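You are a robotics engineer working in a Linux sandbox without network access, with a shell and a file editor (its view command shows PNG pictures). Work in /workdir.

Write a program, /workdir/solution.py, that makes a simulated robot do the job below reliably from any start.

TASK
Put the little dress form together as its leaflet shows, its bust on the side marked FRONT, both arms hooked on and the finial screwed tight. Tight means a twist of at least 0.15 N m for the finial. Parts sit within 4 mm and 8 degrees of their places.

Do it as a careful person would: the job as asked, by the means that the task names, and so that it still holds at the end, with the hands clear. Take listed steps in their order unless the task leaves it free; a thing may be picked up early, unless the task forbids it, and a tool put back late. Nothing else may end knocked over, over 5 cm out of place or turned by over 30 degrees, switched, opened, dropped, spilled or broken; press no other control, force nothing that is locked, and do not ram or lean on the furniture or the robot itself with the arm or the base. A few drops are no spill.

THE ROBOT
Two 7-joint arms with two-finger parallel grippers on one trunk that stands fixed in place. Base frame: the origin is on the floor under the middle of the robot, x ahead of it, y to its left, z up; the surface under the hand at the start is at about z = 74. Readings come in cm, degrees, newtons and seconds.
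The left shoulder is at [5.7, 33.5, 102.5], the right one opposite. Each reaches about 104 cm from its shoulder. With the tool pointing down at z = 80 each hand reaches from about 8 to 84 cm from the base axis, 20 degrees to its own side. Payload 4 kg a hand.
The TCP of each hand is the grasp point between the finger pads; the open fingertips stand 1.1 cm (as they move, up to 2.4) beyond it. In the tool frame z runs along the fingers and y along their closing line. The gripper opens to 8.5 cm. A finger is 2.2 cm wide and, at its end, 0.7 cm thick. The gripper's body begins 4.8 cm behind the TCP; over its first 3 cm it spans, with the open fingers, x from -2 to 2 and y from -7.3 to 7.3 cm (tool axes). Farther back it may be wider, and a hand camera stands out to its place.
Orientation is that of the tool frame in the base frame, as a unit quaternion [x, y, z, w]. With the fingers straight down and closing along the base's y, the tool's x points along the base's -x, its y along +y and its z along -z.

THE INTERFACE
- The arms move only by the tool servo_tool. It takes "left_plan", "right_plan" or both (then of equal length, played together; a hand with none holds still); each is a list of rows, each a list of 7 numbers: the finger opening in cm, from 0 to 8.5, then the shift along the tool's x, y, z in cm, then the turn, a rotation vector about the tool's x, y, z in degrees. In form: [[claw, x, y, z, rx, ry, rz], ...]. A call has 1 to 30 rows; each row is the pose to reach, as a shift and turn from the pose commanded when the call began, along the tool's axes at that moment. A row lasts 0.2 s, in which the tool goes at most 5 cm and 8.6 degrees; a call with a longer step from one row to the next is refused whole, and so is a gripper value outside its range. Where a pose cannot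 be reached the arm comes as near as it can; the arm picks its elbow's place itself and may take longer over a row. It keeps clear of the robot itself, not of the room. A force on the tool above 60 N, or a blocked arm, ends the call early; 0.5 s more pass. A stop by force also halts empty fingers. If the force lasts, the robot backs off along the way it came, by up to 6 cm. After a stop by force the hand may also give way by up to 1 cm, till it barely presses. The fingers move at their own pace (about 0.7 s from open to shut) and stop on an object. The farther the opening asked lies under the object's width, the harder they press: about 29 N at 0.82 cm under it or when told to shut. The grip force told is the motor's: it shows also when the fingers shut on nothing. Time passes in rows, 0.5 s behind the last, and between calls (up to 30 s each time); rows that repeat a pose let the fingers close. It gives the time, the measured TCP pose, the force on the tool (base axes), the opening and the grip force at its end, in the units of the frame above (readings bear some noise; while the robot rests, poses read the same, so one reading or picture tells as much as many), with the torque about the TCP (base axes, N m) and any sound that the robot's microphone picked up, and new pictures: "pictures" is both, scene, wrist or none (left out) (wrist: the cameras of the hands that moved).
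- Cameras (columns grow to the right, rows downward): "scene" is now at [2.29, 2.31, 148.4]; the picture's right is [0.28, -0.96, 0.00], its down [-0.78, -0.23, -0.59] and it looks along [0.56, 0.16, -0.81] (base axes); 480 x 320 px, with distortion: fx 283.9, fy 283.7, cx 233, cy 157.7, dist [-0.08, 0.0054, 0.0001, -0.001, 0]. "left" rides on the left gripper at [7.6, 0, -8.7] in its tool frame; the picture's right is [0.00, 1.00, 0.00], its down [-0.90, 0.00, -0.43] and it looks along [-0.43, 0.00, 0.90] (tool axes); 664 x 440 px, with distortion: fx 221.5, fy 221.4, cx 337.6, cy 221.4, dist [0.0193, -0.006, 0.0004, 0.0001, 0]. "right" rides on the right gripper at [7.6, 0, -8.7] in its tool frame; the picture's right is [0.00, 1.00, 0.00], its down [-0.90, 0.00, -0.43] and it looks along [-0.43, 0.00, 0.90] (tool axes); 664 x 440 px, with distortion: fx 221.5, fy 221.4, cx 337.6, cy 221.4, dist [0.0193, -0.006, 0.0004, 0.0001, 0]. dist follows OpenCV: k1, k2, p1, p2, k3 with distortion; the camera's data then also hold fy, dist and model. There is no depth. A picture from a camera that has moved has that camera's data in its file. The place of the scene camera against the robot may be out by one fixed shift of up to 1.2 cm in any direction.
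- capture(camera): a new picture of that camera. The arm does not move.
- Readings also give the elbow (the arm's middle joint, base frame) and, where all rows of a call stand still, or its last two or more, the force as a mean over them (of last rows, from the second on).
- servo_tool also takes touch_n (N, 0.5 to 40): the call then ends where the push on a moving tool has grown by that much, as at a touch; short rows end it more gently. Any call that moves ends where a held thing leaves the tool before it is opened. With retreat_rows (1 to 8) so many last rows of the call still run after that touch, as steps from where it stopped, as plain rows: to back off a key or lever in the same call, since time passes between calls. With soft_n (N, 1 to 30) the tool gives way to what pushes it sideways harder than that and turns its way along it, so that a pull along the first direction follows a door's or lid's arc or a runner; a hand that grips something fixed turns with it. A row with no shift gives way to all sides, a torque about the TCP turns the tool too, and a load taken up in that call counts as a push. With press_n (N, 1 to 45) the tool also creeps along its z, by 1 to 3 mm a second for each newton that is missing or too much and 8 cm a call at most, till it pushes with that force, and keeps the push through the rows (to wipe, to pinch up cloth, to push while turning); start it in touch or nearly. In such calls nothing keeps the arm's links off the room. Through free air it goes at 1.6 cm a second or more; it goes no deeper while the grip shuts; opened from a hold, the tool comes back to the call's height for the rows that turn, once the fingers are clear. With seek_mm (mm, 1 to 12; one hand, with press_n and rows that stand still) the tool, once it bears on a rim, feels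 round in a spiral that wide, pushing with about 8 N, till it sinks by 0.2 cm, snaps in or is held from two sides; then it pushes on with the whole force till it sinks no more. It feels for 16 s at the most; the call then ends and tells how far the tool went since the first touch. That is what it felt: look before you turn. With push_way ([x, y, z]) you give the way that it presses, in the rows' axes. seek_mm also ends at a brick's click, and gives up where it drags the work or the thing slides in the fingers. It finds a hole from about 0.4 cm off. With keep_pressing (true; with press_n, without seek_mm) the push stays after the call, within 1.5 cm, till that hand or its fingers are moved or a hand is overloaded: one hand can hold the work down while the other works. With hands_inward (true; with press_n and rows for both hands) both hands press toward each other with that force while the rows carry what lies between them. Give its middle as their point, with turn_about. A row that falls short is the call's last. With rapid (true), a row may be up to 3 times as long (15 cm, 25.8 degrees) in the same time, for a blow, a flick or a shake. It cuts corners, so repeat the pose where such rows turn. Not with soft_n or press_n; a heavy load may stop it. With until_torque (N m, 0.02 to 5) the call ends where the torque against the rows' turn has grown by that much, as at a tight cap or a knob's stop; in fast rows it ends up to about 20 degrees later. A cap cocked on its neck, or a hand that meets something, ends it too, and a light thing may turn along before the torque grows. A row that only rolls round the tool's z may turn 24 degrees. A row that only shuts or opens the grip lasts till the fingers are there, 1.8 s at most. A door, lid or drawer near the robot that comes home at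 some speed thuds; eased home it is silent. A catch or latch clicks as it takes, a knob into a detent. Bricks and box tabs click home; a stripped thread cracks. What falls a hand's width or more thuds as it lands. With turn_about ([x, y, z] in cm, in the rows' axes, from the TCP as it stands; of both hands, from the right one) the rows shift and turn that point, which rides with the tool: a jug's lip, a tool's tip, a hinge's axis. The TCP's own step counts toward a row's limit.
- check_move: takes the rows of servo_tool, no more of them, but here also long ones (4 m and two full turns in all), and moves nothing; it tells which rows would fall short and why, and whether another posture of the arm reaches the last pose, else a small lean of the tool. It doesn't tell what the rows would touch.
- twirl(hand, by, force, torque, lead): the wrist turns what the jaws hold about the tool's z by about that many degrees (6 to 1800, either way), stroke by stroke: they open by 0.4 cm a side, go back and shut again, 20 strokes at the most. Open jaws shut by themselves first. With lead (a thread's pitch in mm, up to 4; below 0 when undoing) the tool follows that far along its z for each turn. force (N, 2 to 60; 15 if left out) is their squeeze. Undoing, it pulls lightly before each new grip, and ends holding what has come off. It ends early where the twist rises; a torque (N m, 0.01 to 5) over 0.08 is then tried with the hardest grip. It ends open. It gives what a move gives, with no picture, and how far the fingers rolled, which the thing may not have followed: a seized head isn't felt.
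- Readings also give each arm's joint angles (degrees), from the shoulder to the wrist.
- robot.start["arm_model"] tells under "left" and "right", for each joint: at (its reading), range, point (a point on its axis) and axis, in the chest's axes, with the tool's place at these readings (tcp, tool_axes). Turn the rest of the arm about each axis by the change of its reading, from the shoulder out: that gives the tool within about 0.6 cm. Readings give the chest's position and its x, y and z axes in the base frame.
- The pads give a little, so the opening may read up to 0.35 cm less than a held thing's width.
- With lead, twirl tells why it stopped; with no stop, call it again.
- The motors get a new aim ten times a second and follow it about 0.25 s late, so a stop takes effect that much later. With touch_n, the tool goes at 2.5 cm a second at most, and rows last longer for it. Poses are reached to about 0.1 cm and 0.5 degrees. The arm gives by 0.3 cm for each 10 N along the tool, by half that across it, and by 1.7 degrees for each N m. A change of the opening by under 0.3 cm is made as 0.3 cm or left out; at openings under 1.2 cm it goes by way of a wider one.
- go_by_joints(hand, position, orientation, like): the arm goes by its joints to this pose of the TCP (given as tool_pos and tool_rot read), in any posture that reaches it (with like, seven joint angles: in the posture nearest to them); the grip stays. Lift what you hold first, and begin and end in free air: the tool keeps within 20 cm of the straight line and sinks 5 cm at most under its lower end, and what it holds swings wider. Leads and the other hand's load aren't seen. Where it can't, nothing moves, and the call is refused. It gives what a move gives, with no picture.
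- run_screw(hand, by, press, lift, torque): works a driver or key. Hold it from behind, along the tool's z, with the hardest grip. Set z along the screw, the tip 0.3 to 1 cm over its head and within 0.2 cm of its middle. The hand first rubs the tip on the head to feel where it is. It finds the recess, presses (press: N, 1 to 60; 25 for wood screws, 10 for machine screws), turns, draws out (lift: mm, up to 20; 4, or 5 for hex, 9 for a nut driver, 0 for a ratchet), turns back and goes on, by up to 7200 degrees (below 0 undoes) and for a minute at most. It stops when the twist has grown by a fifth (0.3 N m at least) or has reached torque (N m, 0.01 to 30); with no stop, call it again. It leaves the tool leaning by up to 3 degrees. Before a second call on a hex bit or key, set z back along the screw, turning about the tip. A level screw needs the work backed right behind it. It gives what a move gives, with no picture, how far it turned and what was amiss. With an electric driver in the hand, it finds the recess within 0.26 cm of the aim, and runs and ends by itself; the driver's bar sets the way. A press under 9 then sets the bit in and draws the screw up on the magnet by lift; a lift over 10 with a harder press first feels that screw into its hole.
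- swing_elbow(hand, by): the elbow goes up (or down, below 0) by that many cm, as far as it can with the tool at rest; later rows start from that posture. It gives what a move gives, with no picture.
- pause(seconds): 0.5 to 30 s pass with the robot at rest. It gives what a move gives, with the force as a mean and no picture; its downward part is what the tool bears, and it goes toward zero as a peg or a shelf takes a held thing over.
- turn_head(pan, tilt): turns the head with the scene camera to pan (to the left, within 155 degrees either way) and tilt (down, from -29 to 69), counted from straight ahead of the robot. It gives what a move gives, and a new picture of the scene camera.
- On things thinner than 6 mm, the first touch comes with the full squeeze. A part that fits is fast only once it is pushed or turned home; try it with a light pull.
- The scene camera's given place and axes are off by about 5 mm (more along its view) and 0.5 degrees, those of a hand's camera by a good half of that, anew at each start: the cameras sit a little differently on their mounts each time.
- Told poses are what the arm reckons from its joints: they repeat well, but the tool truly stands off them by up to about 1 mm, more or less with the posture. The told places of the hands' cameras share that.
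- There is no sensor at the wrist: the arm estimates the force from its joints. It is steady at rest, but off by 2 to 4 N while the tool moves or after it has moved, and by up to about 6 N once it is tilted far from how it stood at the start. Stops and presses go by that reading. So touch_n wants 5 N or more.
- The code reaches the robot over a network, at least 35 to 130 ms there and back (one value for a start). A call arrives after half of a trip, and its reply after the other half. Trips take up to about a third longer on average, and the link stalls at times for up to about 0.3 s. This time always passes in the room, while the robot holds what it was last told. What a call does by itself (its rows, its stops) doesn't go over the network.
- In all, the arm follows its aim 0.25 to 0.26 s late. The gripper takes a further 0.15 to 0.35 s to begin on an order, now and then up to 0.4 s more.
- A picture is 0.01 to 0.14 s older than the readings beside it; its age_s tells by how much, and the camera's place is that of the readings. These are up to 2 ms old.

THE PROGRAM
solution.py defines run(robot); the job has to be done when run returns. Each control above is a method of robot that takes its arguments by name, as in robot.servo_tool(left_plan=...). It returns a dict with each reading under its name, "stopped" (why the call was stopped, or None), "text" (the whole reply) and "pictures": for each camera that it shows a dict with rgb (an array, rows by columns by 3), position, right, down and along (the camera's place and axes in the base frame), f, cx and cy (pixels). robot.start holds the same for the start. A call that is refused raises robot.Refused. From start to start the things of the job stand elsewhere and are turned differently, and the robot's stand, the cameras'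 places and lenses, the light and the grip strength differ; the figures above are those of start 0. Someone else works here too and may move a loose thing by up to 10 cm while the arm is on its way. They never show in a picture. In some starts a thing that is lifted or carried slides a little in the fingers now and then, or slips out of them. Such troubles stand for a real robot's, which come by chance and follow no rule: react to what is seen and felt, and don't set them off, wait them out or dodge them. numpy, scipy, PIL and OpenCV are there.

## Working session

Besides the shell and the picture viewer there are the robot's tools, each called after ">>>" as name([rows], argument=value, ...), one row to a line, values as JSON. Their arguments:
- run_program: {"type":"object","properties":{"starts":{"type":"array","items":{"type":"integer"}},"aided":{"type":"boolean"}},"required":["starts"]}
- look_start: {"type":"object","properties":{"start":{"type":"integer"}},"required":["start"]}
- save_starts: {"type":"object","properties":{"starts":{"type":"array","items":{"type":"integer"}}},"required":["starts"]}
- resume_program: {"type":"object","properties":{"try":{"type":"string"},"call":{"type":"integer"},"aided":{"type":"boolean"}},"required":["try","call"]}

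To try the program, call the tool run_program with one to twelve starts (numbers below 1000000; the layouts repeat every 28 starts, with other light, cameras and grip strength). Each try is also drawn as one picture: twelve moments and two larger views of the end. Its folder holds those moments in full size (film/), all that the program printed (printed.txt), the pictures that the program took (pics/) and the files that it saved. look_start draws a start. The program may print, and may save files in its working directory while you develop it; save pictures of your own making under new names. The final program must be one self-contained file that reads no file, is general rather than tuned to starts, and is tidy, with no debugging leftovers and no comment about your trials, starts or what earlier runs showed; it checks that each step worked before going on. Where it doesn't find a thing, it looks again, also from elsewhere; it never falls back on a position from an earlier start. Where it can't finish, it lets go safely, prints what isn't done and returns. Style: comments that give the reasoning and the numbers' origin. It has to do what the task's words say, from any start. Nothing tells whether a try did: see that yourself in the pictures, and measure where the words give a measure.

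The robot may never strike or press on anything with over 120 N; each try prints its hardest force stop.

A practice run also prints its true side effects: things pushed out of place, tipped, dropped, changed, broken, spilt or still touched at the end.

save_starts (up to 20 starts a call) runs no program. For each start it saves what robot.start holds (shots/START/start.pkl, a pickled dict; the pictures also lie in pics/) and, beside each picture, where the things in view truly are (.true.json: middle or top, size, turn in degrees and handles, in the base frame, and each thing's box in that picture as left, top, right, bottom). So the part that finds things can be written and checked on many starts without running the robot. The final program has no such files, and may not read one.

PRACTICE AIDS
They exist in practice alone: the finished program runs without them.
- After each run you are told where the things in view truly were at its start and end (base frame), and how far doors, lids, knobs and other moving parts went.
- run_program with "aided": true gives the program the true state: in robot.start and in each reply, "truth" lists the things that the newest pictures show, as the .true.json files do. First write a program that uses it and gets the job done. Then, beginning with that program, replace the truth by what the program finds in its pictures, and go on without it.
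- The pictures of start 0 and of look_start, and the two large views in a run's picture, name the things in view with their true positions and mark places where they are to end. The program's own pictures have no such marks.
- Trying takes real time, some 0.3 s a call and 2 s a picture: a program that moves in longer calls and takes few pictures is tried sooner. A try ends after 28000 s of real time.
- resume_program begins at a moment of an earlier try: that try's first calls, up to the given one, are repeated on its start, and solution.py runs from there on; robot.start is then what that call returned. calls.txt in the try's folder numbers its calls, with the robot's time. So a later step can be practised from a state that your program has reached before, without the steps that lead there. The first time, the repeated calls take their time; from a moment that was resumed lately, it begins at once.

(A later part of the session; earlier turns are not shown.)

```bash
cd /workdir && cat src/14_kit.py src/50_eyes.py
```

```text
# ---------------------------------------------------------------- the kit
# Sizes come from fitting these shapes to close-up pictures of the parts. Each part's frame stands
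# as in the finished form: z up, x towards FRONT, the origin in the middle of its underside.

FOOT_TOP = 2.6
TENON, COLLAR, SHAFT, POLE_TOP = 1.85, 6.23, 21.4, 23.2     # heights on the pole
HIP_TOP, WAIST_TOP, BUST_TOP, CAP_TOP = 4.6, 2.6, 8.0, 1.0
SOCKET_Y, SOCKET_TOP = 3.88, 5.65                            # on the bust
PEG, LIMB_Y = 1.36, 1.51    # an arm's origin is the root of its peg; the limb hangs at +y
THREAD, PITCH = 0.61, 0.1   # the finial meets its thread this far over the cap, and sinks so much a turn


def section(rows, breaks=(), power=2.5):
    """A padded section from its (height, half depth, half width) rows, with the pole's hole."""
    rings = [ring(z, rx, ry, power if ry > 2 else 2.0) for z, rx, ry in rows]
    return stack(FABRIC, rings, breaks) + hole(square(rows[-1][0], 0.58))


def bust_pieces():
    pieces = section([(0, 2.22, 3.13), (1.35, 2.5, 3.4), (2.65, 2.57, 3.48), (4.15, 2.31, 3.4), (5.45, 1.79, 3.25),
                      (6.25, 1.49, 2.79), (6.95, 1.35, 1.58), (7.25, 1.3, 1.38), (BUST_TOP, 1.3, 1.33)], [6])
    for s in (-1, 1):
        aside = np.array([0, s * SOCKET_Y, 0])
        pieces += [(BRASS, box((-0.54, 0.54), (-0.54, 0.54), (4.05, SOCKET_TOP)) + aside)]
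        pieces += hole(square(SOCKET_TOP, 0.4) + aside)
        breast = [ring(0, 1.45 * r, r, count=12)[:, ::-1] + (x, s * 1.35, 2.7)
                  for x, r in ((1.8, 1.45), (2.75, 0.75), (3.08, 0.25))]
        pieces += stack(FABRIC, breast)
    return pieces


def arm_pieces():
    limb = [(-9.42, 0.3), (-9.17, 0.58), (-7, 0.66), (-5, 0.76), (-3.8, 0.77), (-1.5, 0.89), (0.18, 0.87), (0.88, 0.3)]
    shoulder = np.vstack([box((-0.75, 0.75), (-0.46, 1.57), (0, 0.72)), box((-0.75, 0.75), (0.51,), (0.9,))])
    return (stack(FABRIC, [ring(z, r, count=20) + (0, LIMB_Y, 0) for z, r in limb], [4]) + [(FABRIC, shoulder)]
            + stack(BRASS, [square(-PEG, 0.18), square(0.18 - PEG, 0.29), square(0, 0.29)]))


SHAPES = {
    "foot": Solid(turned(WOOD, [(0, 5.66), (0.2, 5.72), (0.96, 5.78), (1.33, 5.4)], count=48)
                  + turned(WOOD, [(1.33, 2.3), (1.6, 1.9), (FOOT_TOP, 1.85)], [1]) + hole(square(FOOT_TOP, 0.64))
                  + [(BRASS, box((3.08, 4.7), (-2, 2), (1.33, 1.36)))]),       # the FRONT plate
    "pole": Solid(stack(STEEL, [square(0, 0.35), square(0.15, 0.49), square(TENON, 0.49)])
                  + turned(WOOD, [(TENON, 1.2), (2.25, 1.2), (2.63, 0.79), (3.67, 1.11), (5.01, 0.79),
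                                  (5.62, 1.74), (COLLAR, 1.74)], [2, 4], 24)
                  + stack(STEEL, [square(COLLAR, 0.49), square(SHAFT - 0.2, 0.49), square(SHAFT, 0.3)])
                  + turned(STEEL, [(SHAFT, 0.24), (POLE_TOP - 0.2, 0.24), (POLE_TOP, 0.1)], count=12)),
    "hip": Solid(section([(0, 2.55, 3.89), (1, 2.64, 4.06), (2, 2.63, 4.08), (3.3, 2.49, 3.76),
                          (HIP_TOP, 2.18, 3.17)])),
    "waist": Solid(section([(0, 2.18, 3.13), (1.3, 2.01, 2.87), (WAIST_TOP, 2.18, 3.13)], [1], 2.42)),
    "bust": Solid(bust_pieces()),
    "arm": Solid(arm_pieces()),
    "cap": Solid(turned(WOOD, [(0, 1.41), (CAP_TOP, 1.41)]) + hole(ring(CAP_TOP, 0.35, count=16))),
    "finial": Solid(turned(BRASS, [(0, 0.88), (0.3, 0.88), (0.6, 0.68), (1.22, 1.23), (1.93, 1.23), (2.3, 1.08),
                                   (2.9, 0.27)], [2])),
}

# The turn about its own z after which a part looks the same (0: any turn).
SYMMETRY = {"foot": 360, "pole": 90, "hip": 180, "waist": 180, "bust": 360, "arm": 360, "cap": 0, "finial": 0}
FRONTED = ("foot", "bust")      # these two nearly do after half a turn, but must not be mistaken

# The leaflet's order. For each kind: the part that takes it, and its place on that part.
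ORDER = ("pole", "hip", "waist", "bust", "arm 1", "arm 2", "cap", "finial")
HEIGHTS = np.cumsum([COLLAR, HIP_TOP, WAIST_TOP, BUST_TOP, CAP_TOP])
SEATS = {kind: ("pole", shift(z=z)) for kind, z in zip(("hip", "waist", "bust", "cap", "finial"), HEIGHTS)}
SEATS.update(pole=("foot", shift(z=FOOT_TOP - TENON)), arm=("bust", shift(0, SOCKET_Y, SOCKET_TOP)))


def way_in(kind):
    """How far a part goes down from first meeting its host to its seat."""
    return {"pole": TENON, "arm": PEG}.get(kind) or POLE_TOP - SEATS[kind][1][2, 3]


# The ways in which a part rests on the table, each as the direction in its frame that points down.
STANDING = (0, 0, -1)
RESTS = {kind: [STANDING] for kind in SHAPES}
RESTS.update(pole=[(1, 0, 0.085)], arm=[(1, -0.115, -0.034), (-1, -0.115, -0.034)])
# After a fall it may also lie on another face of its hull. The pole can even balance on an edge of its shaft.
FALLEN = {"hip": [(1, 0, 0.11), (0, 1, 0.05), (0, 0, 1)], "waist": [(1, 0, 0)], "pole": [(1, 1, 0.1)],
          "bust": [(-1, 0, 0.17), (1, 0, 0.36), (1, 0, -0.37)], "arm": [(0, -1, -0.15)],
          "finial": [(1, 0, -0.17), (1, 0, 0.4), (1, 0, 1.07)]}
FLATTEST = 0.45     # the cosine of 63 degrees: a flatter hand would bring the wrist down onto the table


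@functools.lru_cache(maxsize=None)
def rests(kind, fallen=False):
    """A part's usual or fallen rests, with those that only differ from them by its symmetry."""
    downs, spins = FALLEN.get(kind, ()) if fallen else RESTS[kind], range(0, 360, SYMMETRY[kind] or 180)
    return np.unique([put(turn(z=spin), down).round(6) + 0.0 for down in downs for spin in spins], axis=0)


def resting(kind, down):
    """The pose of a part that rests that way up on the plane z = 0, its middle over the origin."""
    pose = np.eye(4)
    pose[:3, :3] = Rotation.align_vectors([-UP], [unit(down)])[0].as_matrix()
    x, y, _ = put(pose, SHAPES[kind].middle)
    return shift(-x, -y, -put(pose, SHAPES[kind].points)[:, 2].min()) @ pose


# A grasp: the tool's pose in the part's frame, the part's width there, how much it is disliked,
# whether the part can be put in its place with it, and by how much the width may turn out otherwise.
Grasp = namedtuple("Grasp", "tool width cost final play", defaults=[0, False, 0.35])


def grasps(frame, width, behind, heads, styles):
    """Grasps from the +z side of `frame`, whose z axis runs through the places that are gripped.

    The pads' lowest corners come to its plane z = 0, `behind` short of that axis. Each style is
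    (tilt, flip, cost, final). Grasps with which the hand would run into the part are left to the
    collision check.
    """
    return [Grasp(frame @ turn(z=head) @ shift(x=-(behind if tilt else PAD)) @ lean(0, tilt, flip)
                  @ shift(x=PAD if flip else -PAD, z=-fingertip(width)), width, cost, final)
            for head in heads for tilt, flip, cost, final in styles]


def carrying(tilts, extra=0.0):
    """Styles that only serve to move a part: the more upright the hand, the better."""
    return [(tilt, flip, tilt / 30 + extra, False) for tilt in tilts for flip in ((False, True) if tilt else (False,))]


def pinches(frame, width, cost, tilts=range(40, 141, 20), final=False):
    """Grasps across the y axis of `frame` from all round it, the fingertips 6 mm past that axis.

    They serve to stand a fallen part up, or to get at one in a tight spot.
    """
    return [Grasp(frame @ lean(head, tilt, flip) @ shift(z=0.6 - fingertip(width)), width, cost, final)
            for head in (0, 180) for tilt in tilts for flip in (False, True)]


def can_rest(kind, grasp):
    """Whether a part that is held like this can be put down the right way up."""
    return any(unit(down) @ grasp.tool[:3, 2] > FLATTEST for down in rests(kind))


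def pole_grasps():
    """The pole is taken by its shaft. To be fitted, it must be taken with the hand leaning towards its tenon."""
    found, rolls = [], (0, 90, 180, 270)
    for roll, (z, extra) in itertools.product(rolls, ((11.5, 0), (13.5, 0.6), (9.5, 0.6), (15.5, 2))):
        frame = turn(z=roll) @ shift(0.95, 0, z) @ turn(y=-90)
        fitting = [(tilt, True, cost + extra, True) for tilt, cost in ((45, 0), (35, 0.4), (22, 1.2))]
        found += grasps(frame, 1.0, 0.6, [0, 180], carrying((0, 20, 40), extra))
        found += grasps(frame, 1.0, 0.3, [180], fitting)
    # A hand that leans sideways by 22 degrees reaches farther, and takes the shaft however it is rolled.
    for roll, bank, z in itertools.product(rolls, (-22, 22), (8.5, 11.5)):
        found += pinches(turn(z=roll + bank) @ shift(z=z), 1.2, 5, [90])
    return found


def arm_grasps():
    """An arm is lifted by its limb, and hooked on by its shoulder."""
    found = []
    for s, (z, width, extra) in itertools.product((1, -1), ((-5, 1.55, 0), (-3, 1.65, 3), (-7, 1.35, 3))):
        frame = turn(y=-90 * s) @ shift(s * z, LIMB_Y, -0.55)
        found += grasps(frame, width, 0.5, [0, 180], carrying((0, 20, 40), extra))
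    fitting = [(50, True, 0, True), (35, True, 0.2, True), (50, False, 0.5, True)]
    return (found + grasps(shift(0, LIMB_Y, -1.9), 1.8, 0.4, [-90], fitting)
            + pinches(shift(0, LIMB_Y, -5) @ turn(z=90), 1.55, 3, (60, 80, 100, 120)))


ALL_ROUND = range(0, 360, 15)
# As a section slides down, the pole must pass the box on the hand's back. That takes a tilt of
# 40 degrees or more, with the camera on the other side.
SLIDING = [(44, False, 0, True), (52, False, 1, True)]
GRASPS = {
    "pole": pole_grasps(),
    "hip": (grasps(shift(z=0.35), 5.3, 0.2, [90, -90], SLIDING)
            + grasps(shift(z=0.7), 5.3, 0.5, [90, -90], carrying((0, 20, 35)))
            + pinches(shift(z=3.6), 7.9, 4, range(0, 121, 20))      # lengthwise, only its narrower top fits the jaws
            + pinches(shift(z=HIP_TOP / 2) @ turn(x=90), HIP_TOP, 2, range(50, 131, 20))
            + pinches(shift(0, -1.2, 1.8) @ turn(z=90), 5.3, 4, (50, 130, 145))
            + pinches(shift(0, 1.2, 1.8) @ turn(z=90), 5.3, 4, (50, 130, 145))),
    "waist": (grasps(shift(z=0.3), 4.4, -0.2, [90, -90], SLIDING)
              + grasps(shift(z=0.3), 4.4, 0.2, [90, -90], carrying((0, 20, 35)))
              + grasps(shift(z=0.3), 6.25, 0.2, [0, 180], carrying((0, 20, 35), 1.5))
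              + pinches(shift(z=1.4), 6.25, 3)),
    "bust": (grasps(shift(z=7.15), 2.65, 0.5, ALL_ROUND,
                    [(0, False, 0.3, True), (15, False, 0, True), (15, True, 0.3, True), (28, False, 0.3, True),
                     (28, True, 0.6, True), (40, False, 1.2, True)])
             + pinches(shift(z=8.35), 2.65, 3, (60, 80), final=True)
             + pinches(shift(z=8.35), 2.65, 4, (100,))
             + pinches(shift(z=1.7), 6.85, 2, range(80, 141, 20))),
    "arm": arm_grasps(),
    "cap": grasps(shift(z=0.15), 2.8, 0.5, ALL_ROUND,
                  [(0, False, 0.2, True), (15, False, 0, True), (15, True, 0.2, True), (28, False, 0.5, True),
                   (28, True, 0.7, True)]),
    # With the camera on top the last joint is in mid-range, which leaves it room for the strokes.
    "finial": (grasps(shift(z=0.75), 2.45, 0.9, ALL_ROUND,
                      [(15, True, 0, True), (24, True, 0.6, True)] + carrying((0, 20, 40)))
               + pinches(shift(z=1.6), 2.45, 1.5, range(35, 116, 20))),
}


class Thing:
    """A part of the kit, and what is known of it."""

    def __init__(self, name, kind):
        self.name, self.kind, self.solid = name, kind, SHAPES[kind]
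        self.pose = None                # in the base frame, when last seen; None while it is lost or held
        self.fitted = kind == "foot"    # it is part of the form

    @property
    def middle(self):
        return put(self.pose, self.solid.middle)


# ---------------------------------------------------------------- keeping track of the parts

TABLE = 74.0
# Where the left hand looks from, as (x, y, z, head, tilt, flip); the right hand mirrors them. The
# hand turns by half a turn on the way, which tells a camera's errors from a part's place.
STATIONS = [(50, 20, 102, 90, 0, False), (67, 27, 100, 0, 25, True), (66, 6, 98, 0, 30, True),
            (52, 8, 96, 180, 0, False)]
SHIFTS = [(0, 0, 0), (3, -5, 2), (-9, 16, 3), (6, 12, 0)]       # of those places, from one round to the next


class Moved(Trouble):
    """Something is not where it was last seen."""


class Watch(Rig):
    """Finds the parts, and looks at them again whenever it matters."""

    astray = False      # the form has been moved, and is not found again yet
    rounds = 0          # how often the table has been looked over

    def loads(self):
        return [pair for hand in self.hands.values() for pair in hand.carried()]

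    def holder(self, thing):
        return next((hand for hand in self.hands.values() if hand.load is thing), None)

    def lost(self):
        return [thing for thing in self.things.values() if thing.pose is None and not self.holder(thing)]

    def sweep(self, hand, stations):
        """Pictures from high over the table. A station gives way to the form and the other hand."""
        views, side = [], hand.chain.side
        self.grip(hand, OPEN)
        for x, y, z, head, tilt, flip in stations:
            points = self.obstacles(beside=hand)
            poses = (placed(lean(side * head, tilt, flip), (x - back, side * (y + out), z + rise))
                     for back, out, rise in ((0, 0, 0), (0, 0, 6), (0, 8, 4), (8, 4, 6), (8, 14, 6), (16, 8, 6)))
            pose = next((p for p in poses if self.hand_clearance([p], OPEN, points)[0] > 2.9
                         and self.posture_for(hand, [p], points) is not None), None)
            try:
                if pose is not None:
                    self.go_to(hand, pose)
                    self.servo(hand, [hand.aim])
                    views.append(self.look(hand))
            except Trouble as trouble:
                print(f"A viewpoint is left out: {trouble}.")
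        try:
            self.park(hand)
        except Trouble as trouble:      # the pictures are good all the same
            print(f"A hand is not drawn back: {trouble}.")
        return views

    def look_over(self):
        """Pictures of the whole table by the hands that are free, from other places than the last time."""
        offset = SHIFTS[self.rounds % len(SHIFTS)]
        self.rounds += 1
        stations = [(*np.add(station[:3], offset), *station[3:]) for station in STATIONS]
        return [view for hand in self.hands.values() if not hand.load for view in self.sweep(hand, stations)]

    def look_round(self, thing):
        """Pictures of a part from close by and from all sides."""
        x, y, z = thing.middle
        hand = self.hands["left" if y > 0 else "right"]
        hand = self.other(hand) if hand.load else hand
        stations = [(x, y * hand.chain.side, 2 * z - TABLE + 6, head, tilt, False)
                    for head, tilt in ((-75, 25), (0, 25), (75, 15), (180, 0))]
        return self.sweep(hand, stations)

    def find(self, views, hull, may_have_fallen=False):
        """Seeks all lost parts in these views, the large ones first."""
        for thing in self.lost():
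            thing.pose = search(thing.kind, thing.solid, hull, views, self.room.cells, self.known() + self.loads(),
                                FALLEN.get(thing.kind, ()) if may_have_fallen or thing.kind == "pole" else ())

    def find_form(self, views):
        """Seeks the form, which was moved, in these views."""
        x, y, _ = self.things["foot"].middle
        cells = self.room.cells & (np.hypot(GRID_X[:, None] - x, GRID_Y - y) < 14)
        pose = search("foot", self.form(), Hull(views, TABLE, self.loads()), views, cells, self.loose() + self.loads())
        self.astray = pose is None
        if pose is not None:
            self.shift_form(pose)

    def survey(self):
        """Maps the table, finds the parts, and calibrates both hands' cameras on them."""
        views = [self.view_of(hand, self.robot.start["pictures"][hand.name]) for hand in self.hands.values()]
        mounts = [hand.mount for hand in self.hands.values()]
        adjust([], views, (12, 8, 5, 3), mounts=mounts)
        self.room = Room(Hull(views, TABLE))
        while self.lost() and self.rounds < len(SHIFTS):
            views += self.look_over()
            hull = Hull(views, TABLE)
            self.room = Room(hull)
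            self.find(views, hull, may_have_fallen=self.rounds > 1)
        found = [thing for thing in self.things.values() if thing.pose is not None]
        fits = [on_table(thing.kind, thing.pose) for thing in found]
        for fit in fits:
            fit.slack[2] = 0.2
        adjust(fits, views, (4, 3, 2, 2), mounts=mounts)
        for thing, fit in zip(found, fits):
            thing.pose = fit.pose
        self.room.note_clutter(Hull(views, TABLE), self.known())

    def find_lost(self):
        """Looks the table over again. Which way up a part lies is settled by a second, closer look."""
        with contextlib.suppress(Blocked):      # an arm that was at work would be in the way, and in the pictures
            self.untangle()
        lost, views = self.lost(), self.look_over()
        if self.astray:
            self.find_form(views)
        screens = [(t.solid, t.pose) for t in self.things.values() if t.fitted and t.pose is not None] + self.loads()
        self.find(views, Hull(views, TABLE, screens), may_have_fallen=True)
        for thing in lost:
            if thing.pose is not None and thing.kind in ("hip", "bust", "finial"):
                views += self.look_round(thing)
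                thing.pose = None
                self.find(views, Hull(views, TABLE, screens), may_have_fallen=True)

    def recheck(self, view, wanted):
        """Sees whether a part, and the loose ones around it, still lie where they lay."""
        place, gone = wanted.middle, []
        for thing in self.things.values():
            if thing.pose is None or thing.fitted or np.linalg.norm(thing.middle - place) > 25:
                continue
            fit = on_table(thing.kind, thing.pose, 0.3 if thing is wanted else 0.15)
            adjust([fit], [view], (6, 4, 2, 2) if thing is wanted else (4, 2), self.known(thing) + self.loads())
            self.note("recheck", thing, fit)
            if fit.seen > 20 and fit.support < (0.45 if thing is wanted else 0.25):
                gone.append(thing)
            elif thing is wanted:
                thing.pose = fit.pose
        for thing in gone:
            thing.pose = None
        if gone:
            raise Moved(f"the {' and the '.join(thing.name for thing in gone)} is no longer where it lay")

    # ------------------------------------------------------------ the form, and what a hand holds

    def form(self, *but):
        """The parts fitted so far as one solid, in the foot's frame."""
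        to_foot = inv(self.things["foot"].pose)
        return Solid([(material, put(to_foot @ thing.pose, corners)) for thing in self.things.values()
                      if thing.fitted and thing not in but for material, corners in thing.solid.pieces])

    def shift_form(self, pose):
        change = pose @ inv(self.things["foot"].pose)
        for thing in self.things.values():
            if thing.fitted:
                thing.pose = clean(change @ thing.pose)

    def loose(self):
        return self.known(*[thing for thing in self.things.values() if thing.fitted])

    def in_hand(self, hand, views, others, roll=1.0):
        """A fit of the hand's load. The pads hold it across: it can slide and turn between them,
        and roll about its own z by some `roll` degrees."""
        pose = hand.tool @ hand.held
        about = hand.tool @ shift(z=fingertip(hand.gap) - 1) @ turn(y=np.degrees(np.arctan2(*hand.held[[0, 2], 2])))
        best = Fit(hand.load.solid, pose, about, [0.25, 0.12, 0.25, 1.5, 3, roll])
        adjust([best], views, (6, 4, 3, 2), others)
        # Once the part has slid, edges of the background lie nearer than its own: so start elsewhere too.
        for far, enough in ((0.4, 0.72), (0.9, 0.5), (1.6, 0.4)):
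            for x, z, pitch in np.vstack([np.eye(3), -np.eye(3)]) * far if best.support < enough else ():
                fit = Fit(hand.load.solid, pose, about, [1.5 * far, 0.12, 1.5 * far, 1.5, 15 * far, roll])
                fit.change[[0, 2, 4]] = x, z, 12 * pitch
                adjust([fit], views, (16 * far, 10 * far, 3, 2), others)
                if fit.support > best.support + 0.03:
                    best = fit
        self.note("in hand", hand.load, best)
        return best

    def check_grasp(self, hand, views):
        """Measures how the load sits in the hand. An arm is round, and rolls as the fingers shut."""
        fit = self.in_hand(hand, views, self.known(), 8.0 if hand.load.kind == "arm" and len(views) > 1 else 1.5)
        if fit.support > 0.35:
            hand.held = inv(hand.tool) @ fit.pose
        return fit.support > 0.35

    def measure(self, views, host, hand=None):
        """Measures the form, its part `host` and a hand's load in the same views.

        The cameras' errors then hardly enter into how they stand to one another. Tells whether
        the host is seen where it belongs.
        """
        foot, others = self.things["foot"], self.loose()
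        whole = Fit(self.form(), foot.pose, foot.pose, (0.6, 0.6, 0.05, 0.05, 0.05, 3))
        drifts = [view.drift for view in views[1:]]
        adjust([whole], views, (8, 5, 3), others + self.loads(), drifts=drifts)
        self.note("form", foot, whole)
        if whole.support < 0.35:
            self.find_form(views)
            raise Moved("the form is no longer where it stood")
        self.shift_form(whole.pose)
        fits = [Fit(host.solid, host.pose, host.pose, (0.1, 0.1, 0.3 if host.kind == "finial" else 0.05, 0.3, 0.3, 2))]
        if hand:
            fits.append(self.in_hand(hand, views, self.known()))
        adjust(fits, views, (5, 3, 2, 2), self.known(host), drifts=drifts)
        self.note("host", host, fits[0])
        host.pose = fits[0].pose
        if hand:
            self.note("load", hand.load, fits[1])
            if fits[1].support < 0.3:
                raise Trouble(f"the {hand.load.name} is not seen as it should sit in the hand")
            hand.held = inv(hand.tool) @ fits[1].pose
        return fits[0].support > 0.35 or fits[0].seen < 15

    def note(self, *details):
        pass
```

```bash
cd /workdir && cat src/60_plan.py; grep -a "lowered" runs/02[89]_start*/dev.txt | awk '{print $4,$5}' | sort | uniq -c | awk '$3>0.12 || $3<-0.3' | head -40
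```

```text
# ---------------------------------------------------------------- choosing grasps and places

SPARE = 2.0         # the fingers open by this much more than a part's width,
NARROW = 1.1        # and by this much where there is little room: five times the error of a close look
ABOVE = 2.5         # a part comes to the form this far over its entry
BACK_OFF = 6.0      # a hand that has let go draws back along its fingers by this much
DETOUR = 4.0        # what a second grasp costs, on the scale of the grasps' own costs
STROKE = 100.0      # the finial is turned by this much at a time, which the arms manage at full stretch
SPOTS_X, SPOTS_Y = (44, 51, 58), range(-28, 29, 7)      # where parts may be put down: both hands reach well there

Seat = namedtuple("Seat", "host offset")       # a place on the form: the host's pose times the offset


def cheapest(candidates, price, enough=4, patience=150):
    """The best of (guess, item) pairs as (cost, item), or None.

    `price` gives what an item costs on top of its guess, inf if it will not do. That takes time,
    so the items are priced in the order of their guesses, till a few have turned out usable.
    """
    best, usable = None, 0
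    for guess, item in sorted((c for c in candidates if c[0] < np.inf), key=lambda c: c[0])[:patience]:
        if usable == enough or (best and guess >= best[0]):
            break
        cost = guess + price(item)
        usable += cost < np.inf
        if cost < (best[0] if best else np.inf):
            best = cost, item
    return best


class Planner(Watch):
    """Works out, from what is known now, how a part can get to its place."""

    def way_price(self, hand, poses, opening, points, least=0.5, fellow=None):
        """The price of leading a hand straight through these poses: it grows as the room shrinks."""
        room, height = self.hand_clearance(through(poses, 1.5), opening, points)
        if room < least or height < 0 or self.posture_for(hand, poses, points, fellow) is None:
            return np.inf
        return 0.6 * max(0.0, 2.9 - room) + 5 * max(0.0, 0.8 - room)

    # ------------------------------------------------------------ on the table

    def table_way(self, solid, pose, grasp):
        """The tool over a part and at it, the fingertips kept 1.5 mm off the table."""
        tool = pose @ grasp.tool
        tips = min(put(tool, pad)[:, 2].min() for _, pad in pads(grasp.width) + pads(min(OPEN, grasp.width + SPARE)))
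        tool = shift(z=np.clip(self.room.table + 0.15 - tips, 0, 0.4)) @ tool
        return [shift(z=max(5.0, put(pose, solid.points)[:, 2].max() + 2.5 - tips)) @ tool, tool]

    def suits(self, thing, pose, grasp):
        """Whether the hand can come down round a part that lies like this, clear of it and of the table."""
        over, at = self.table_way(thing.solid, pose, grasp)
        room, height = self.hand_clearance(between(over, at, 1.5), grasp.width + NARROW, put(pose, thing.solid.skin))
        return at[2, 2] < -FLATTEST and room >= 0.15 and height >= 0

    def table_price(self, hand, thing, pose, grasp):
        if not self.suits(thing, pose, grasp):
            return np.inf
        way, points = self.table_way(thing.solid, pose, grasp), self.obstacles(thing)
        if self.hand_clearance(way[:1], OPEN, points)[0] < 0.5:     # over the part the hand is wide open, to look
            return np.inf
        return self.way_price(hand, way, grasp.width + NARROW, points, 0.2)

    def spare(self, thing, poses, width):
        """How much wider than a part the fingers may open on this way."""
        room = self.hand_clearance(between(*poses, 1.5), width + NARROW, self.obstacles(thing))[0]
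        return float(np.clip(NARROW + 2 * (room - 0.6), NARROW, SPARE))

    def picks(self, thing, pose, onward):
        """(guess, (hand, grasp)) for taking a part; `onward` gives the cost of what follows."""
        for hand in self.hands.values():
            for index, grasp in enumerate(GRASPS[thing.kind]):
                tool = pose @ grasp.tool
                if tool[2, 2] < -FLATTEST:
                    strain = hand.chain.strain(tool)
                    if strain < np.inf:
                        yield grasp.cost + strain + onward(hand, index), (hand, grasp)

    def snatches(self, thing):
        """Like `picks`, but from all sides of a part just as it lies. It may well turn between the pads."""
        x, y, z = thing.middle
        for head in ALL_ROUND:
            frame = inv(thing.pose) @ shift(x, y, max(self.room.table + 0.2, z - 1.0)) @ turn(z=head)
            across = put(inv(frame), thing.solid.points)[:, 1]
            width, frame = np.ptp(across), frame @ shift(y=(across.max() + across.min()) / 2)
            for grasp, hand in itertools.product(grasps(frame, width, 0.3, [0], carrying((0, 20, 40, 55))),
                                                 self.hands.values() if width + NARROW < OPEN else ()):
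                yield (grasp.cost + 3 * width + hand.chain.strain(thing.pose @ grasp.tool),
                       (hand, grasp._replace(play=0.4 * width)))

    # ------------------------------------------------------------ on the form

    def seats(self, thing):
        """The ways in which a part may sit on the form."""
        name, offset = SEATS[thing.kind]
        host = self.things[name]
        if thing.kind == "arm":
            taken = [t.pose[:3, 3] for t in self.things.values() if t.kind == "arm" and t.fitted]
            return [Seat(host, side @ offset) for side in (turn(), turn(z=180))
                    if all(np.linalg.norm((host.pose @ side @ offset)[:3, 3] - p) > SOCKET_Y for p in taken)]
        return [Seat(host, offset @ turn(z=spin)) for spin in range(0, 360, SYMMETRY[thing.kind] or 15)]

    def form_way(self, thing, seat, tool):
        """The tool over the form, with the part seated, at the ends of a stroke, and drawn back."""
        place = seat.host.pose @ seat.offset
        seated = [place @ turn(z=s * STROKE / 2) @ tool for s in ((0, 1, -1) if thing.kind == "finial" else (0,))]
        return [shift(z=way_in(thing.kind) + ABOVE) @ seated[0], *seated, seated[-1] @ shift(z=-BACK_OFF)]

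    def choose_seat(self, hand, thing, tool, width):
        """(cost, seat) for a part that is held with the tool at this pose in its frame."""
        points = self.obstacles(thing)
        ways = [(seat, self.form_way(thing, seat, tool)) for seat in self.seats(thing)]
        best = cheapest([(max(hand.chain.strain(pose) for pose in way[:-1]), (seat, way)) for seat, way in ways],
                        lambda item: self.way_price(hand, item[1], width + 1.2, points, 0.2), enough=2, patience=6)
        return best and (best[0], best[1][0])

    def seating_costs(self, thing):
        """A function that gives the cost of fitting a part with a hand and one of its grasps."""
        @functools.lru_cache(maxsize=None)
        def cost(hand, index):
            grasp = GRASPS[thing.kind][index]
            if not SYMMETRY[thing.kind]:        # a round part: the grasp's heading does not matter
                first = next(k for k, g in enumerate(GRASPS[thing.kind]) if np.allclose(g.tool[2], grasp.tool[2]))
                if first != index:
                    return cost(hand, first)
            best = grasp.final and self.choose_seat(hand, thing, grasp.tool, grasp.width)
            return best[0] if best else np.inf
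        return cost

    def choose_turner(self):
        """(hand, grasp, seat) for turning the finial where it sits."""
        finial = self.things["finial"]
        styles = {g.cost: g for g in GRASPS["finial"] if g.final}.values()
        options = [(best[0] + grasp.cost, hand, grasp, best[1]) for hand in self.hands.values() for grasp in styles
                   if (best := self.choose_seat(hand, finial, grasp.tool, grasp.width))]
        if not options:
            raise Trouble("no hand can turn the finial")
        return min(options, key=lambda option: option[0])[1:]

    @staticmethod
    def postures_along(hand, way):
        """The postures that an arm will go through, from where it is, on its way through these poses."""
        path = hand.chain.follow(hand.joints, through([hand.tool, *way], 4.0, 15.0))
        return hand.joints if path is None else path

    # ------------------------------------------------------------ ways round

    def choose_pick(self, thing):
        """(hand, grasp): if possible one that fits the part, else one that can pass it on."""
        seating = self.seating_costs(thing)

        def price(item):
            return self.table_price(item[0], thing, thing.pose, item[1])

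        def price_with(onward):
            def total(item):
                cost = price(item)
                best = cost < np.inf and onward(item[0], thing, item[1], seating)
                return cost + best[0] if best else np.inf
            return total

        def detours(_, index):
            return DETOUR * (1 if can_rest(thing.kind, GRASPS[thing.kind][index]) else 3)

        best = cheapest(self.picks(thing, thing.pose, seating), price)
        for count, onward in enumerate([self.choose_hand_over] * (thing.kind == "arm") + [self.choose_spot], 1):
            if best is None or best[0] > count * (DETOUR + 3):
                detour = cheapest(self.picks(thing, thing.pose, detours), price_with(onward), enough=2, patience=120)
                best = min(filter(None, (best, detour)), key=lambda b: b[0], default=None)
        best = best or cheapest(self.snatches(thing), price, patience=400)
        if best is None:
            thing.pose = None       # perhaps it lies otherwise than is thought: it is looked at again
            raise Trouble(f"no way is found to take the {thing.name}")
        return best[1]

    def with_hand_over(self, thing, seating):
        """Like `seating`, but an arm, which never lies as it must be held, may change hands first."""
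        finals = [index for index, grasp in enumerate(GRASPS[thing.kind]) if grasp.final]
        if thing.kind != "arm":
            return seating
        return lambda hand, _: DETOUR + min(seating(self.other(hand), index) for index in finals)

    def choose_spot(self, hand, thing, grasp, seating=None):
        """(cost, pose): where to put a part down; with `seating`, so that it can then be taken the right way."""
        def ways_up(fallen):
            poses = [shift(z=self.room.table) @ resting(thing.kind, down) for down in rests(thing.kind, fallen)]
            return [pose for pose in poses if self.suits(thing, shift(x=SPOTS_X[1]) @ pose, grasp)]

        def standing_up(_, index):
            return 0 if can_rest(thing.kind, GRASPS[thing.kind][index]) else np.inf

        # A part that cannot be set the right way up from this grasp is first laid so that it can be stood up.
        usual, points = ways_up(False), self.obstacles(thing)
        onward = seating and (self.with_hand_over(thing, seating) if usual else standing_up)

        def next_guess(pose):
            return min((guess for guess, _ in self.picks(thing, pose, onward)), default=np.inf) if onward else 0

        tree, candidates = cKDTree(points[points[:, 2] < self.room.table + 12, :2]), []
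        for rest, x, y, yaw in itertools.product(usual or ways_up(True), SPOTS_X, SPOTS_Y, range(0, 360, 30)):
            pose = shift(x, y) @ turn(z=yaw) @ rest
            strain = hand.chain.strain(pose @ grasp.tool)
            if strain < 3 and (room := tree.query(put(pose, thing.solid.skin[::6])[:, :2])[0].min()) > 3:
                candidates.append((strain + next_guess(pose) + 0.3 * max(0, 8 - room), pose))

        def price(pose):
            cost = self.table_price(hand, thing, pose, grasp)
            if not onward or cost == np.inf:
                return cost
            best = cheapest(self.picks(thing, pose, onward), lambda o: self.table_price(o[0], thing, pose, o[1]), 1, 6)
            return cost + best[0] - next_guess(pose) if best else np.inf
        return cheapest(candidates, price, enough=3, patience=60)

    def choose_hand_over(self, giver, thing, grasp, seating):
        """(cost, (the giver's pose, the taker's grasp)) for passing a part from hand to hand.

        That is done low over the table, so that a part that slips has not far to fall.
        """
        taker, points, candidates = self.other(giver), self.obstacles(thing), []
        for index, theirs in enumerate(GRASPS[thing.kind]):
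            if not theirs.final or seating(taker, index) == np.inf:
                continue
            across = inv(grasp.tool) @ theirs.tool
            room = self.hand_clearance_from(across, theirs.width, grasp.width)
            if room < 0.4:
                continue
            for head, tilt, roll in itertools.product((30, 60, 90), (20, 40, 60, 75), range(0, 360, 20)):
                axes = lean(-giver.chain.side * head, tilt) @ turn(z=roll)
                if (axes @ across)[2, 2] < -0.15:
                    flatness = max(axes[2, 2], (axes @ across)[2, 2]) + 1
                    guess = theirs.cost + seating(taker, index) + max(0, 1.5 - room) + flatness
                    for place in itertools.product((43, 49), (-14, 0, 14), (85, 92)):
                        pose = placed(axes, place)
                        strain = giver.chain.strain(pose) + taker.chain.strain(pose @ across)
                        candidates.append((guess + strain + (place[2] - 85) / 7, (pose, theirs)))

        def price(item):
            pose, theirs = item
            part = pose @ inv(grasp.tool)
            ways = [pose, pose @ shift(z=-BACK_OFF)], [part @ theirs.tool @ shift(z=-BACK_OFF), part @ theirs.tool]
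            if (min(min(self.hand_clearance(way, OPEN, points)) for way in ways) < 2.5
                    or self.load_clearance(thing.solid, [part], points) < 2.5):
                return np.inf
            joints = self.posture_for(giver, ways[0], points)
            return np.inf if joints is None else self.way_price(taker, ways[1], OPEN, points, 2.5, joints)
        return cheapest(candidates, price, enough=1, patience=400)

    @staticmethod
    def hand_clearance_from(across, width, fellow_width):
        """The room between two hands, as one comes to the pose `across` in the other's frame."""
        shape, fellow = hand_at(width + SPARE), hand_at(fellow_width + 1.2).skin
        return min(shape.distance(put(inv(across @ shift(z=-back)), fellow), 3.0).min() for back in (0, 2, 4, 6))

    # ------------------------------------------------------------ where to watch from

    def viewpoint(self, watcher, way, groups, joint):
        """A pose from which the free hand sees the other one's work, square to that one's own view.

        The working hand will go through the poses `way`. Each of `groups` is a set of points of
        which a good share should be seen.
        """
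        worker = self.other(watcher)
        swept = skins((hand_at(worker.gap + SPARE), pose) for pose in through(way, 4.0, 25.0))
        points = np.vstack([self.obstacles(beside=watcher), swept])
        fellow, screens = self.postures_along(worker, way), self.known() + worker.solids()
        own = unit((joint - (worker.tool @ worker.camera)[:3, 3]) * (1, 1, 0))
        candidates = []
        leans = ((20, False), (35, False), (50, False), (60, True), (78, True))
        for head, (tilt, flip), distance, rise in itertools.product(range(-135, 136, 15), leans, (16, 20, 25),
                                                                    (-18, 0, 12)):
            axes = lean(head, tilt, flip)
            dip = np.radians(tilt + (-25.5 if flip else 25.5) + rise)   # the camera is 25.5 degrees off the fingers
            sight = put(turn(z=head), (np.sin(dip), 0, -np.cos(dip)))
            pose = placed(axes, joint - distance * sight - put(axes, watcher.camera[:3, 3]))
            candidates.append((watcher.chain.strain(pose) + 4 * (unit(sight * (1, 1, 0)) @ own) ** 2
                               + distance / 6 + 3 * sight[2] ** 2, pose))

        def price(pose):
            if min(self.hand_clearance([pose], OPEN, points)) < 2.9:
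                return np.inf
            camera, cost = pose @ watcher.camera, 0.0
            for group in groups:
                local, rays = put(inv(camera), group), group - camera[:3, 3]
                depth = np.linalg.norm(rays, axis=1)
                seen = (np.abs(local[:, :2]) < local[:, 2:] * (1.3, 0.9)).all(1)
                for solid, at in screens + [(hand_at(OPEN, with_camera=False), pose)]:
                    seen &= solid.hit(put(inv(at), camera[:3, 3]), rays / depth[:, None] @ at[:3, :3])[0] > depth - 0.5
                cost -= np.log(min(1.0, 0.05 + 2 * seen.mean()))
            return np.inf if self.posture_for(watcher, [pose], points, fellow) is None else cost
        best = cheapest(candidates, price, enough=40, patience=600)


     23 arm 1:
     23 arm 2:
      1 pole: 1.41
      1 pole: 1.44
      1 pole: 1.45
      1 waist: 0.17
      1 waist: 1.8
      3 waist: 1.81
      1 waist: 1.82
      1 waist: 1.86
      1 waist: 1.87
      2 waist: 1.89
      1 waist: 1.9
      1 waist: 1.93
      2 waist: 1.95
      2 waist: 1.96
      5 waist: 1.97
      2 waist: 1.98
      3 waist: 1.99
      1 waist: 2.02
      1 waist: 5.35
```

```bash
cd /workdir && grep -a "lowered" runs/02[89]_start*/dev.txt | grep -a "waist\|pole: 1" | cut -c1-150
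```

```text
runs/028_start39/dev.txt:  [155] lowered waist: 0.01 [-2.   1.2 13.6]
runs/028_start40/dev.txt:  [133] lowered waist: 0.03 [-3.1  2.  16.1]
runs/028_start41/dev.txt:  [151] lowered waist: 0.06 [-2.   2.7 13.6]
runs/028_start42/dev.txt:  [135] lowered waist: 0.03 [-1.3  0.7 12.5]
runs/028_start43/dev.txt:  [155] lowered waist: 0.02 [-0.7  1.4 13.8]
runs/028_start45/dev.txt:  [185] lowered waist: 0.09 [-3.1  3.4 12.5]
runs/028_start46/dev.txt:  [180] lowered waist: -0.01 [-1.2 -1.2 18.2]
runs/028_start47/dev.txt:  [174] lowered waist: 0.01 [-2.6 -1.7 13.2]
runs/028_start48/dev.txt:  [202] lowered waist: 0.02 [-2.8 -0.4 12.1]
runs/028_start50/dev.txt:  [153] lowered waist: 0.02 [-0.3  1.6 14. ]
runs/028_start51/dev.txt:  [160] lowered waist: -0.01 [-1.4  1.6 11.5]
runs/028_start52/dev.txt:  [140] lowered waist: 0.17 [-2.9  0.3 16.9]
runs/029_start28/dev.txt:  [137] lowered waist: 0.01 [-2.8  0.9 12.7]
runs/029_start29/dev.txt:  [144] lowered waist: -0.12 [ 1.3  0.  13.4]
runs/029_start30/dev.txt:  [165] lowered waist: 0.03 [-1.9 -0.3 15.3]
runs/029_start31/dev.txt:  [135] lowered waist: 0.02 [-1.7  0.3 13.6]
runs/029_start32/dev.txt:  [190] lowered waist: -0.0 [ 0.3  1.5 11.6]
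runs/029_start43/dev.txt:  [158] lowered waist: 0.02 [-0.7  2.5 13.6]
runs/029_start44/dev.txt:  [135] lowered waist: 0.01 [-1.2 -3.8 17. ]
runs/029_start46/dev.txt:  [189] lowered waist: -0.01 [-1.2 -1.  15.9]
runs/029_start49/dev.txt:  [131] lowered waist: -0.07 [-2.4 -2.2 14.3]
runs/029_start53/dev.txt:  [54] lowered pole: 1.44 [-1.9  0.9 -1.7]
runs/029_start53/dev.txt:  [143] lowered waist: -0.01 [-3.1 -1.9 16.6]
runs/029_start54/dev.txt:  [55] lowered pole: 1.45 [-3.7 -0.2 -1.2]
runs/029_start54/dev.txt:  [63] lowered pole: 1.41 [-2.8 -0.3 -1. ]
runs/029_start54/dev.txt:  [147] lowered waist: 5.35 [-0.8 -2.1  3.5]
runs/029_start54/dev.txt:  [162] lowered waist: 1.81 [ 1.4 -0.2  3.5]
runs/029_start54/dev.txt:  [171] lowered waist: 1.81 [-0.1 -1.7  3. ]
runs/029_start54/dev.txt:  [184] lowered waist: 1.8 [ 0.4 -2.6  3.5]
runs/029_start54/dev.txt:  [193] lowered waist: 1.81 [-1.5 -2.   2.3]
runs/029_start54/dev.txt:  [202] lowered waist: 1.82 [ 0.6 -2.   2.2]
runs/029_start54/dev.txt:  [215] lowered waist: 1.89 [-1.8 -0.9  3.2]
runs/029_start54/dev.txt:  [224] lowered waist: 1.89 [ 0.4 -2.9  2.6]
runs/029_start54/dev.txt:  [233] lowered waist: 1.93 [-0.8 -2.2  2.3]
runs/029_start54/dev.txt:  [274] lowered waist: 1.99 [ 0.2 -1.1  4.8]
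runs/029_start54/dev.txt:  [283] lowered waist: 2.02 [-0.7 -1.9  3.5]
runs/029_start54/dev.txt:  [292] lowered waist: 1.97 [-0.3 -1.9  3.3]
runs/029_start54/dev.txt:  [306] lowered waist: 1.96 [-1.3 -2.9  2.1]
runs/029_start54/dev.txt:  [315] lowered waist: 1.96 [-0.4 -2.   3. ]
runs/029_start54/dev.txt:  [327] lowered waist: 1.95 [-1.2 -2.5  1.7]
runs/029_start54/dev.txt:  [340] lowered waist: 1.98 [-0.2 -1.4  2.6]
runs/029_start54/dev.txt:  [346] lowered waist: 1.97 [-1.3 -3.7  2.5]
runs/029_start54/dev.txt:  [358] lowered waist: 1.97 [-1.1 -2.2  2.9]
runs/029_start54/dev.txt:  [493] lowered waist: 1.9 [-1.5 -1.9  4. ]
runs/029_start54/dev.txt:  [508] lowered waist: 1.86 [-0.2  0.2  4.5]
runs/029_start54/dev.txt:  [520] lowered waist: 1.87 [-0.7 -3.1  2.9]
runs/029_start54/dev.txt:  [539] lowered waist: 1.95 [-1.2 -0.8  3.1]
runs/029_start54/dev.txt:  [548] lowered waist: 1.99 [ 0.2 -1.1  2.6]
runs/029_start54/dev.txt:  [557] lowered waist: 1.98 [-0.5 -0.8  4.1]
runs/029_start54/dev.txt:  [570] lowered waist: 1.97 [-0.5 -3.   2.1]
runs/029_start54/dev.txt:  [579] lowered waist: 1.99 [-1.1 -0.7  3.4]
runs/029_start54/dev.txt:  [585] lowered waist: 1.97 [-1.1 -1.   1.8]
runs/029_start55/dev.txt:  [149] lowered waist: 0.0 [-0.9 -0.3 15.1]
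```

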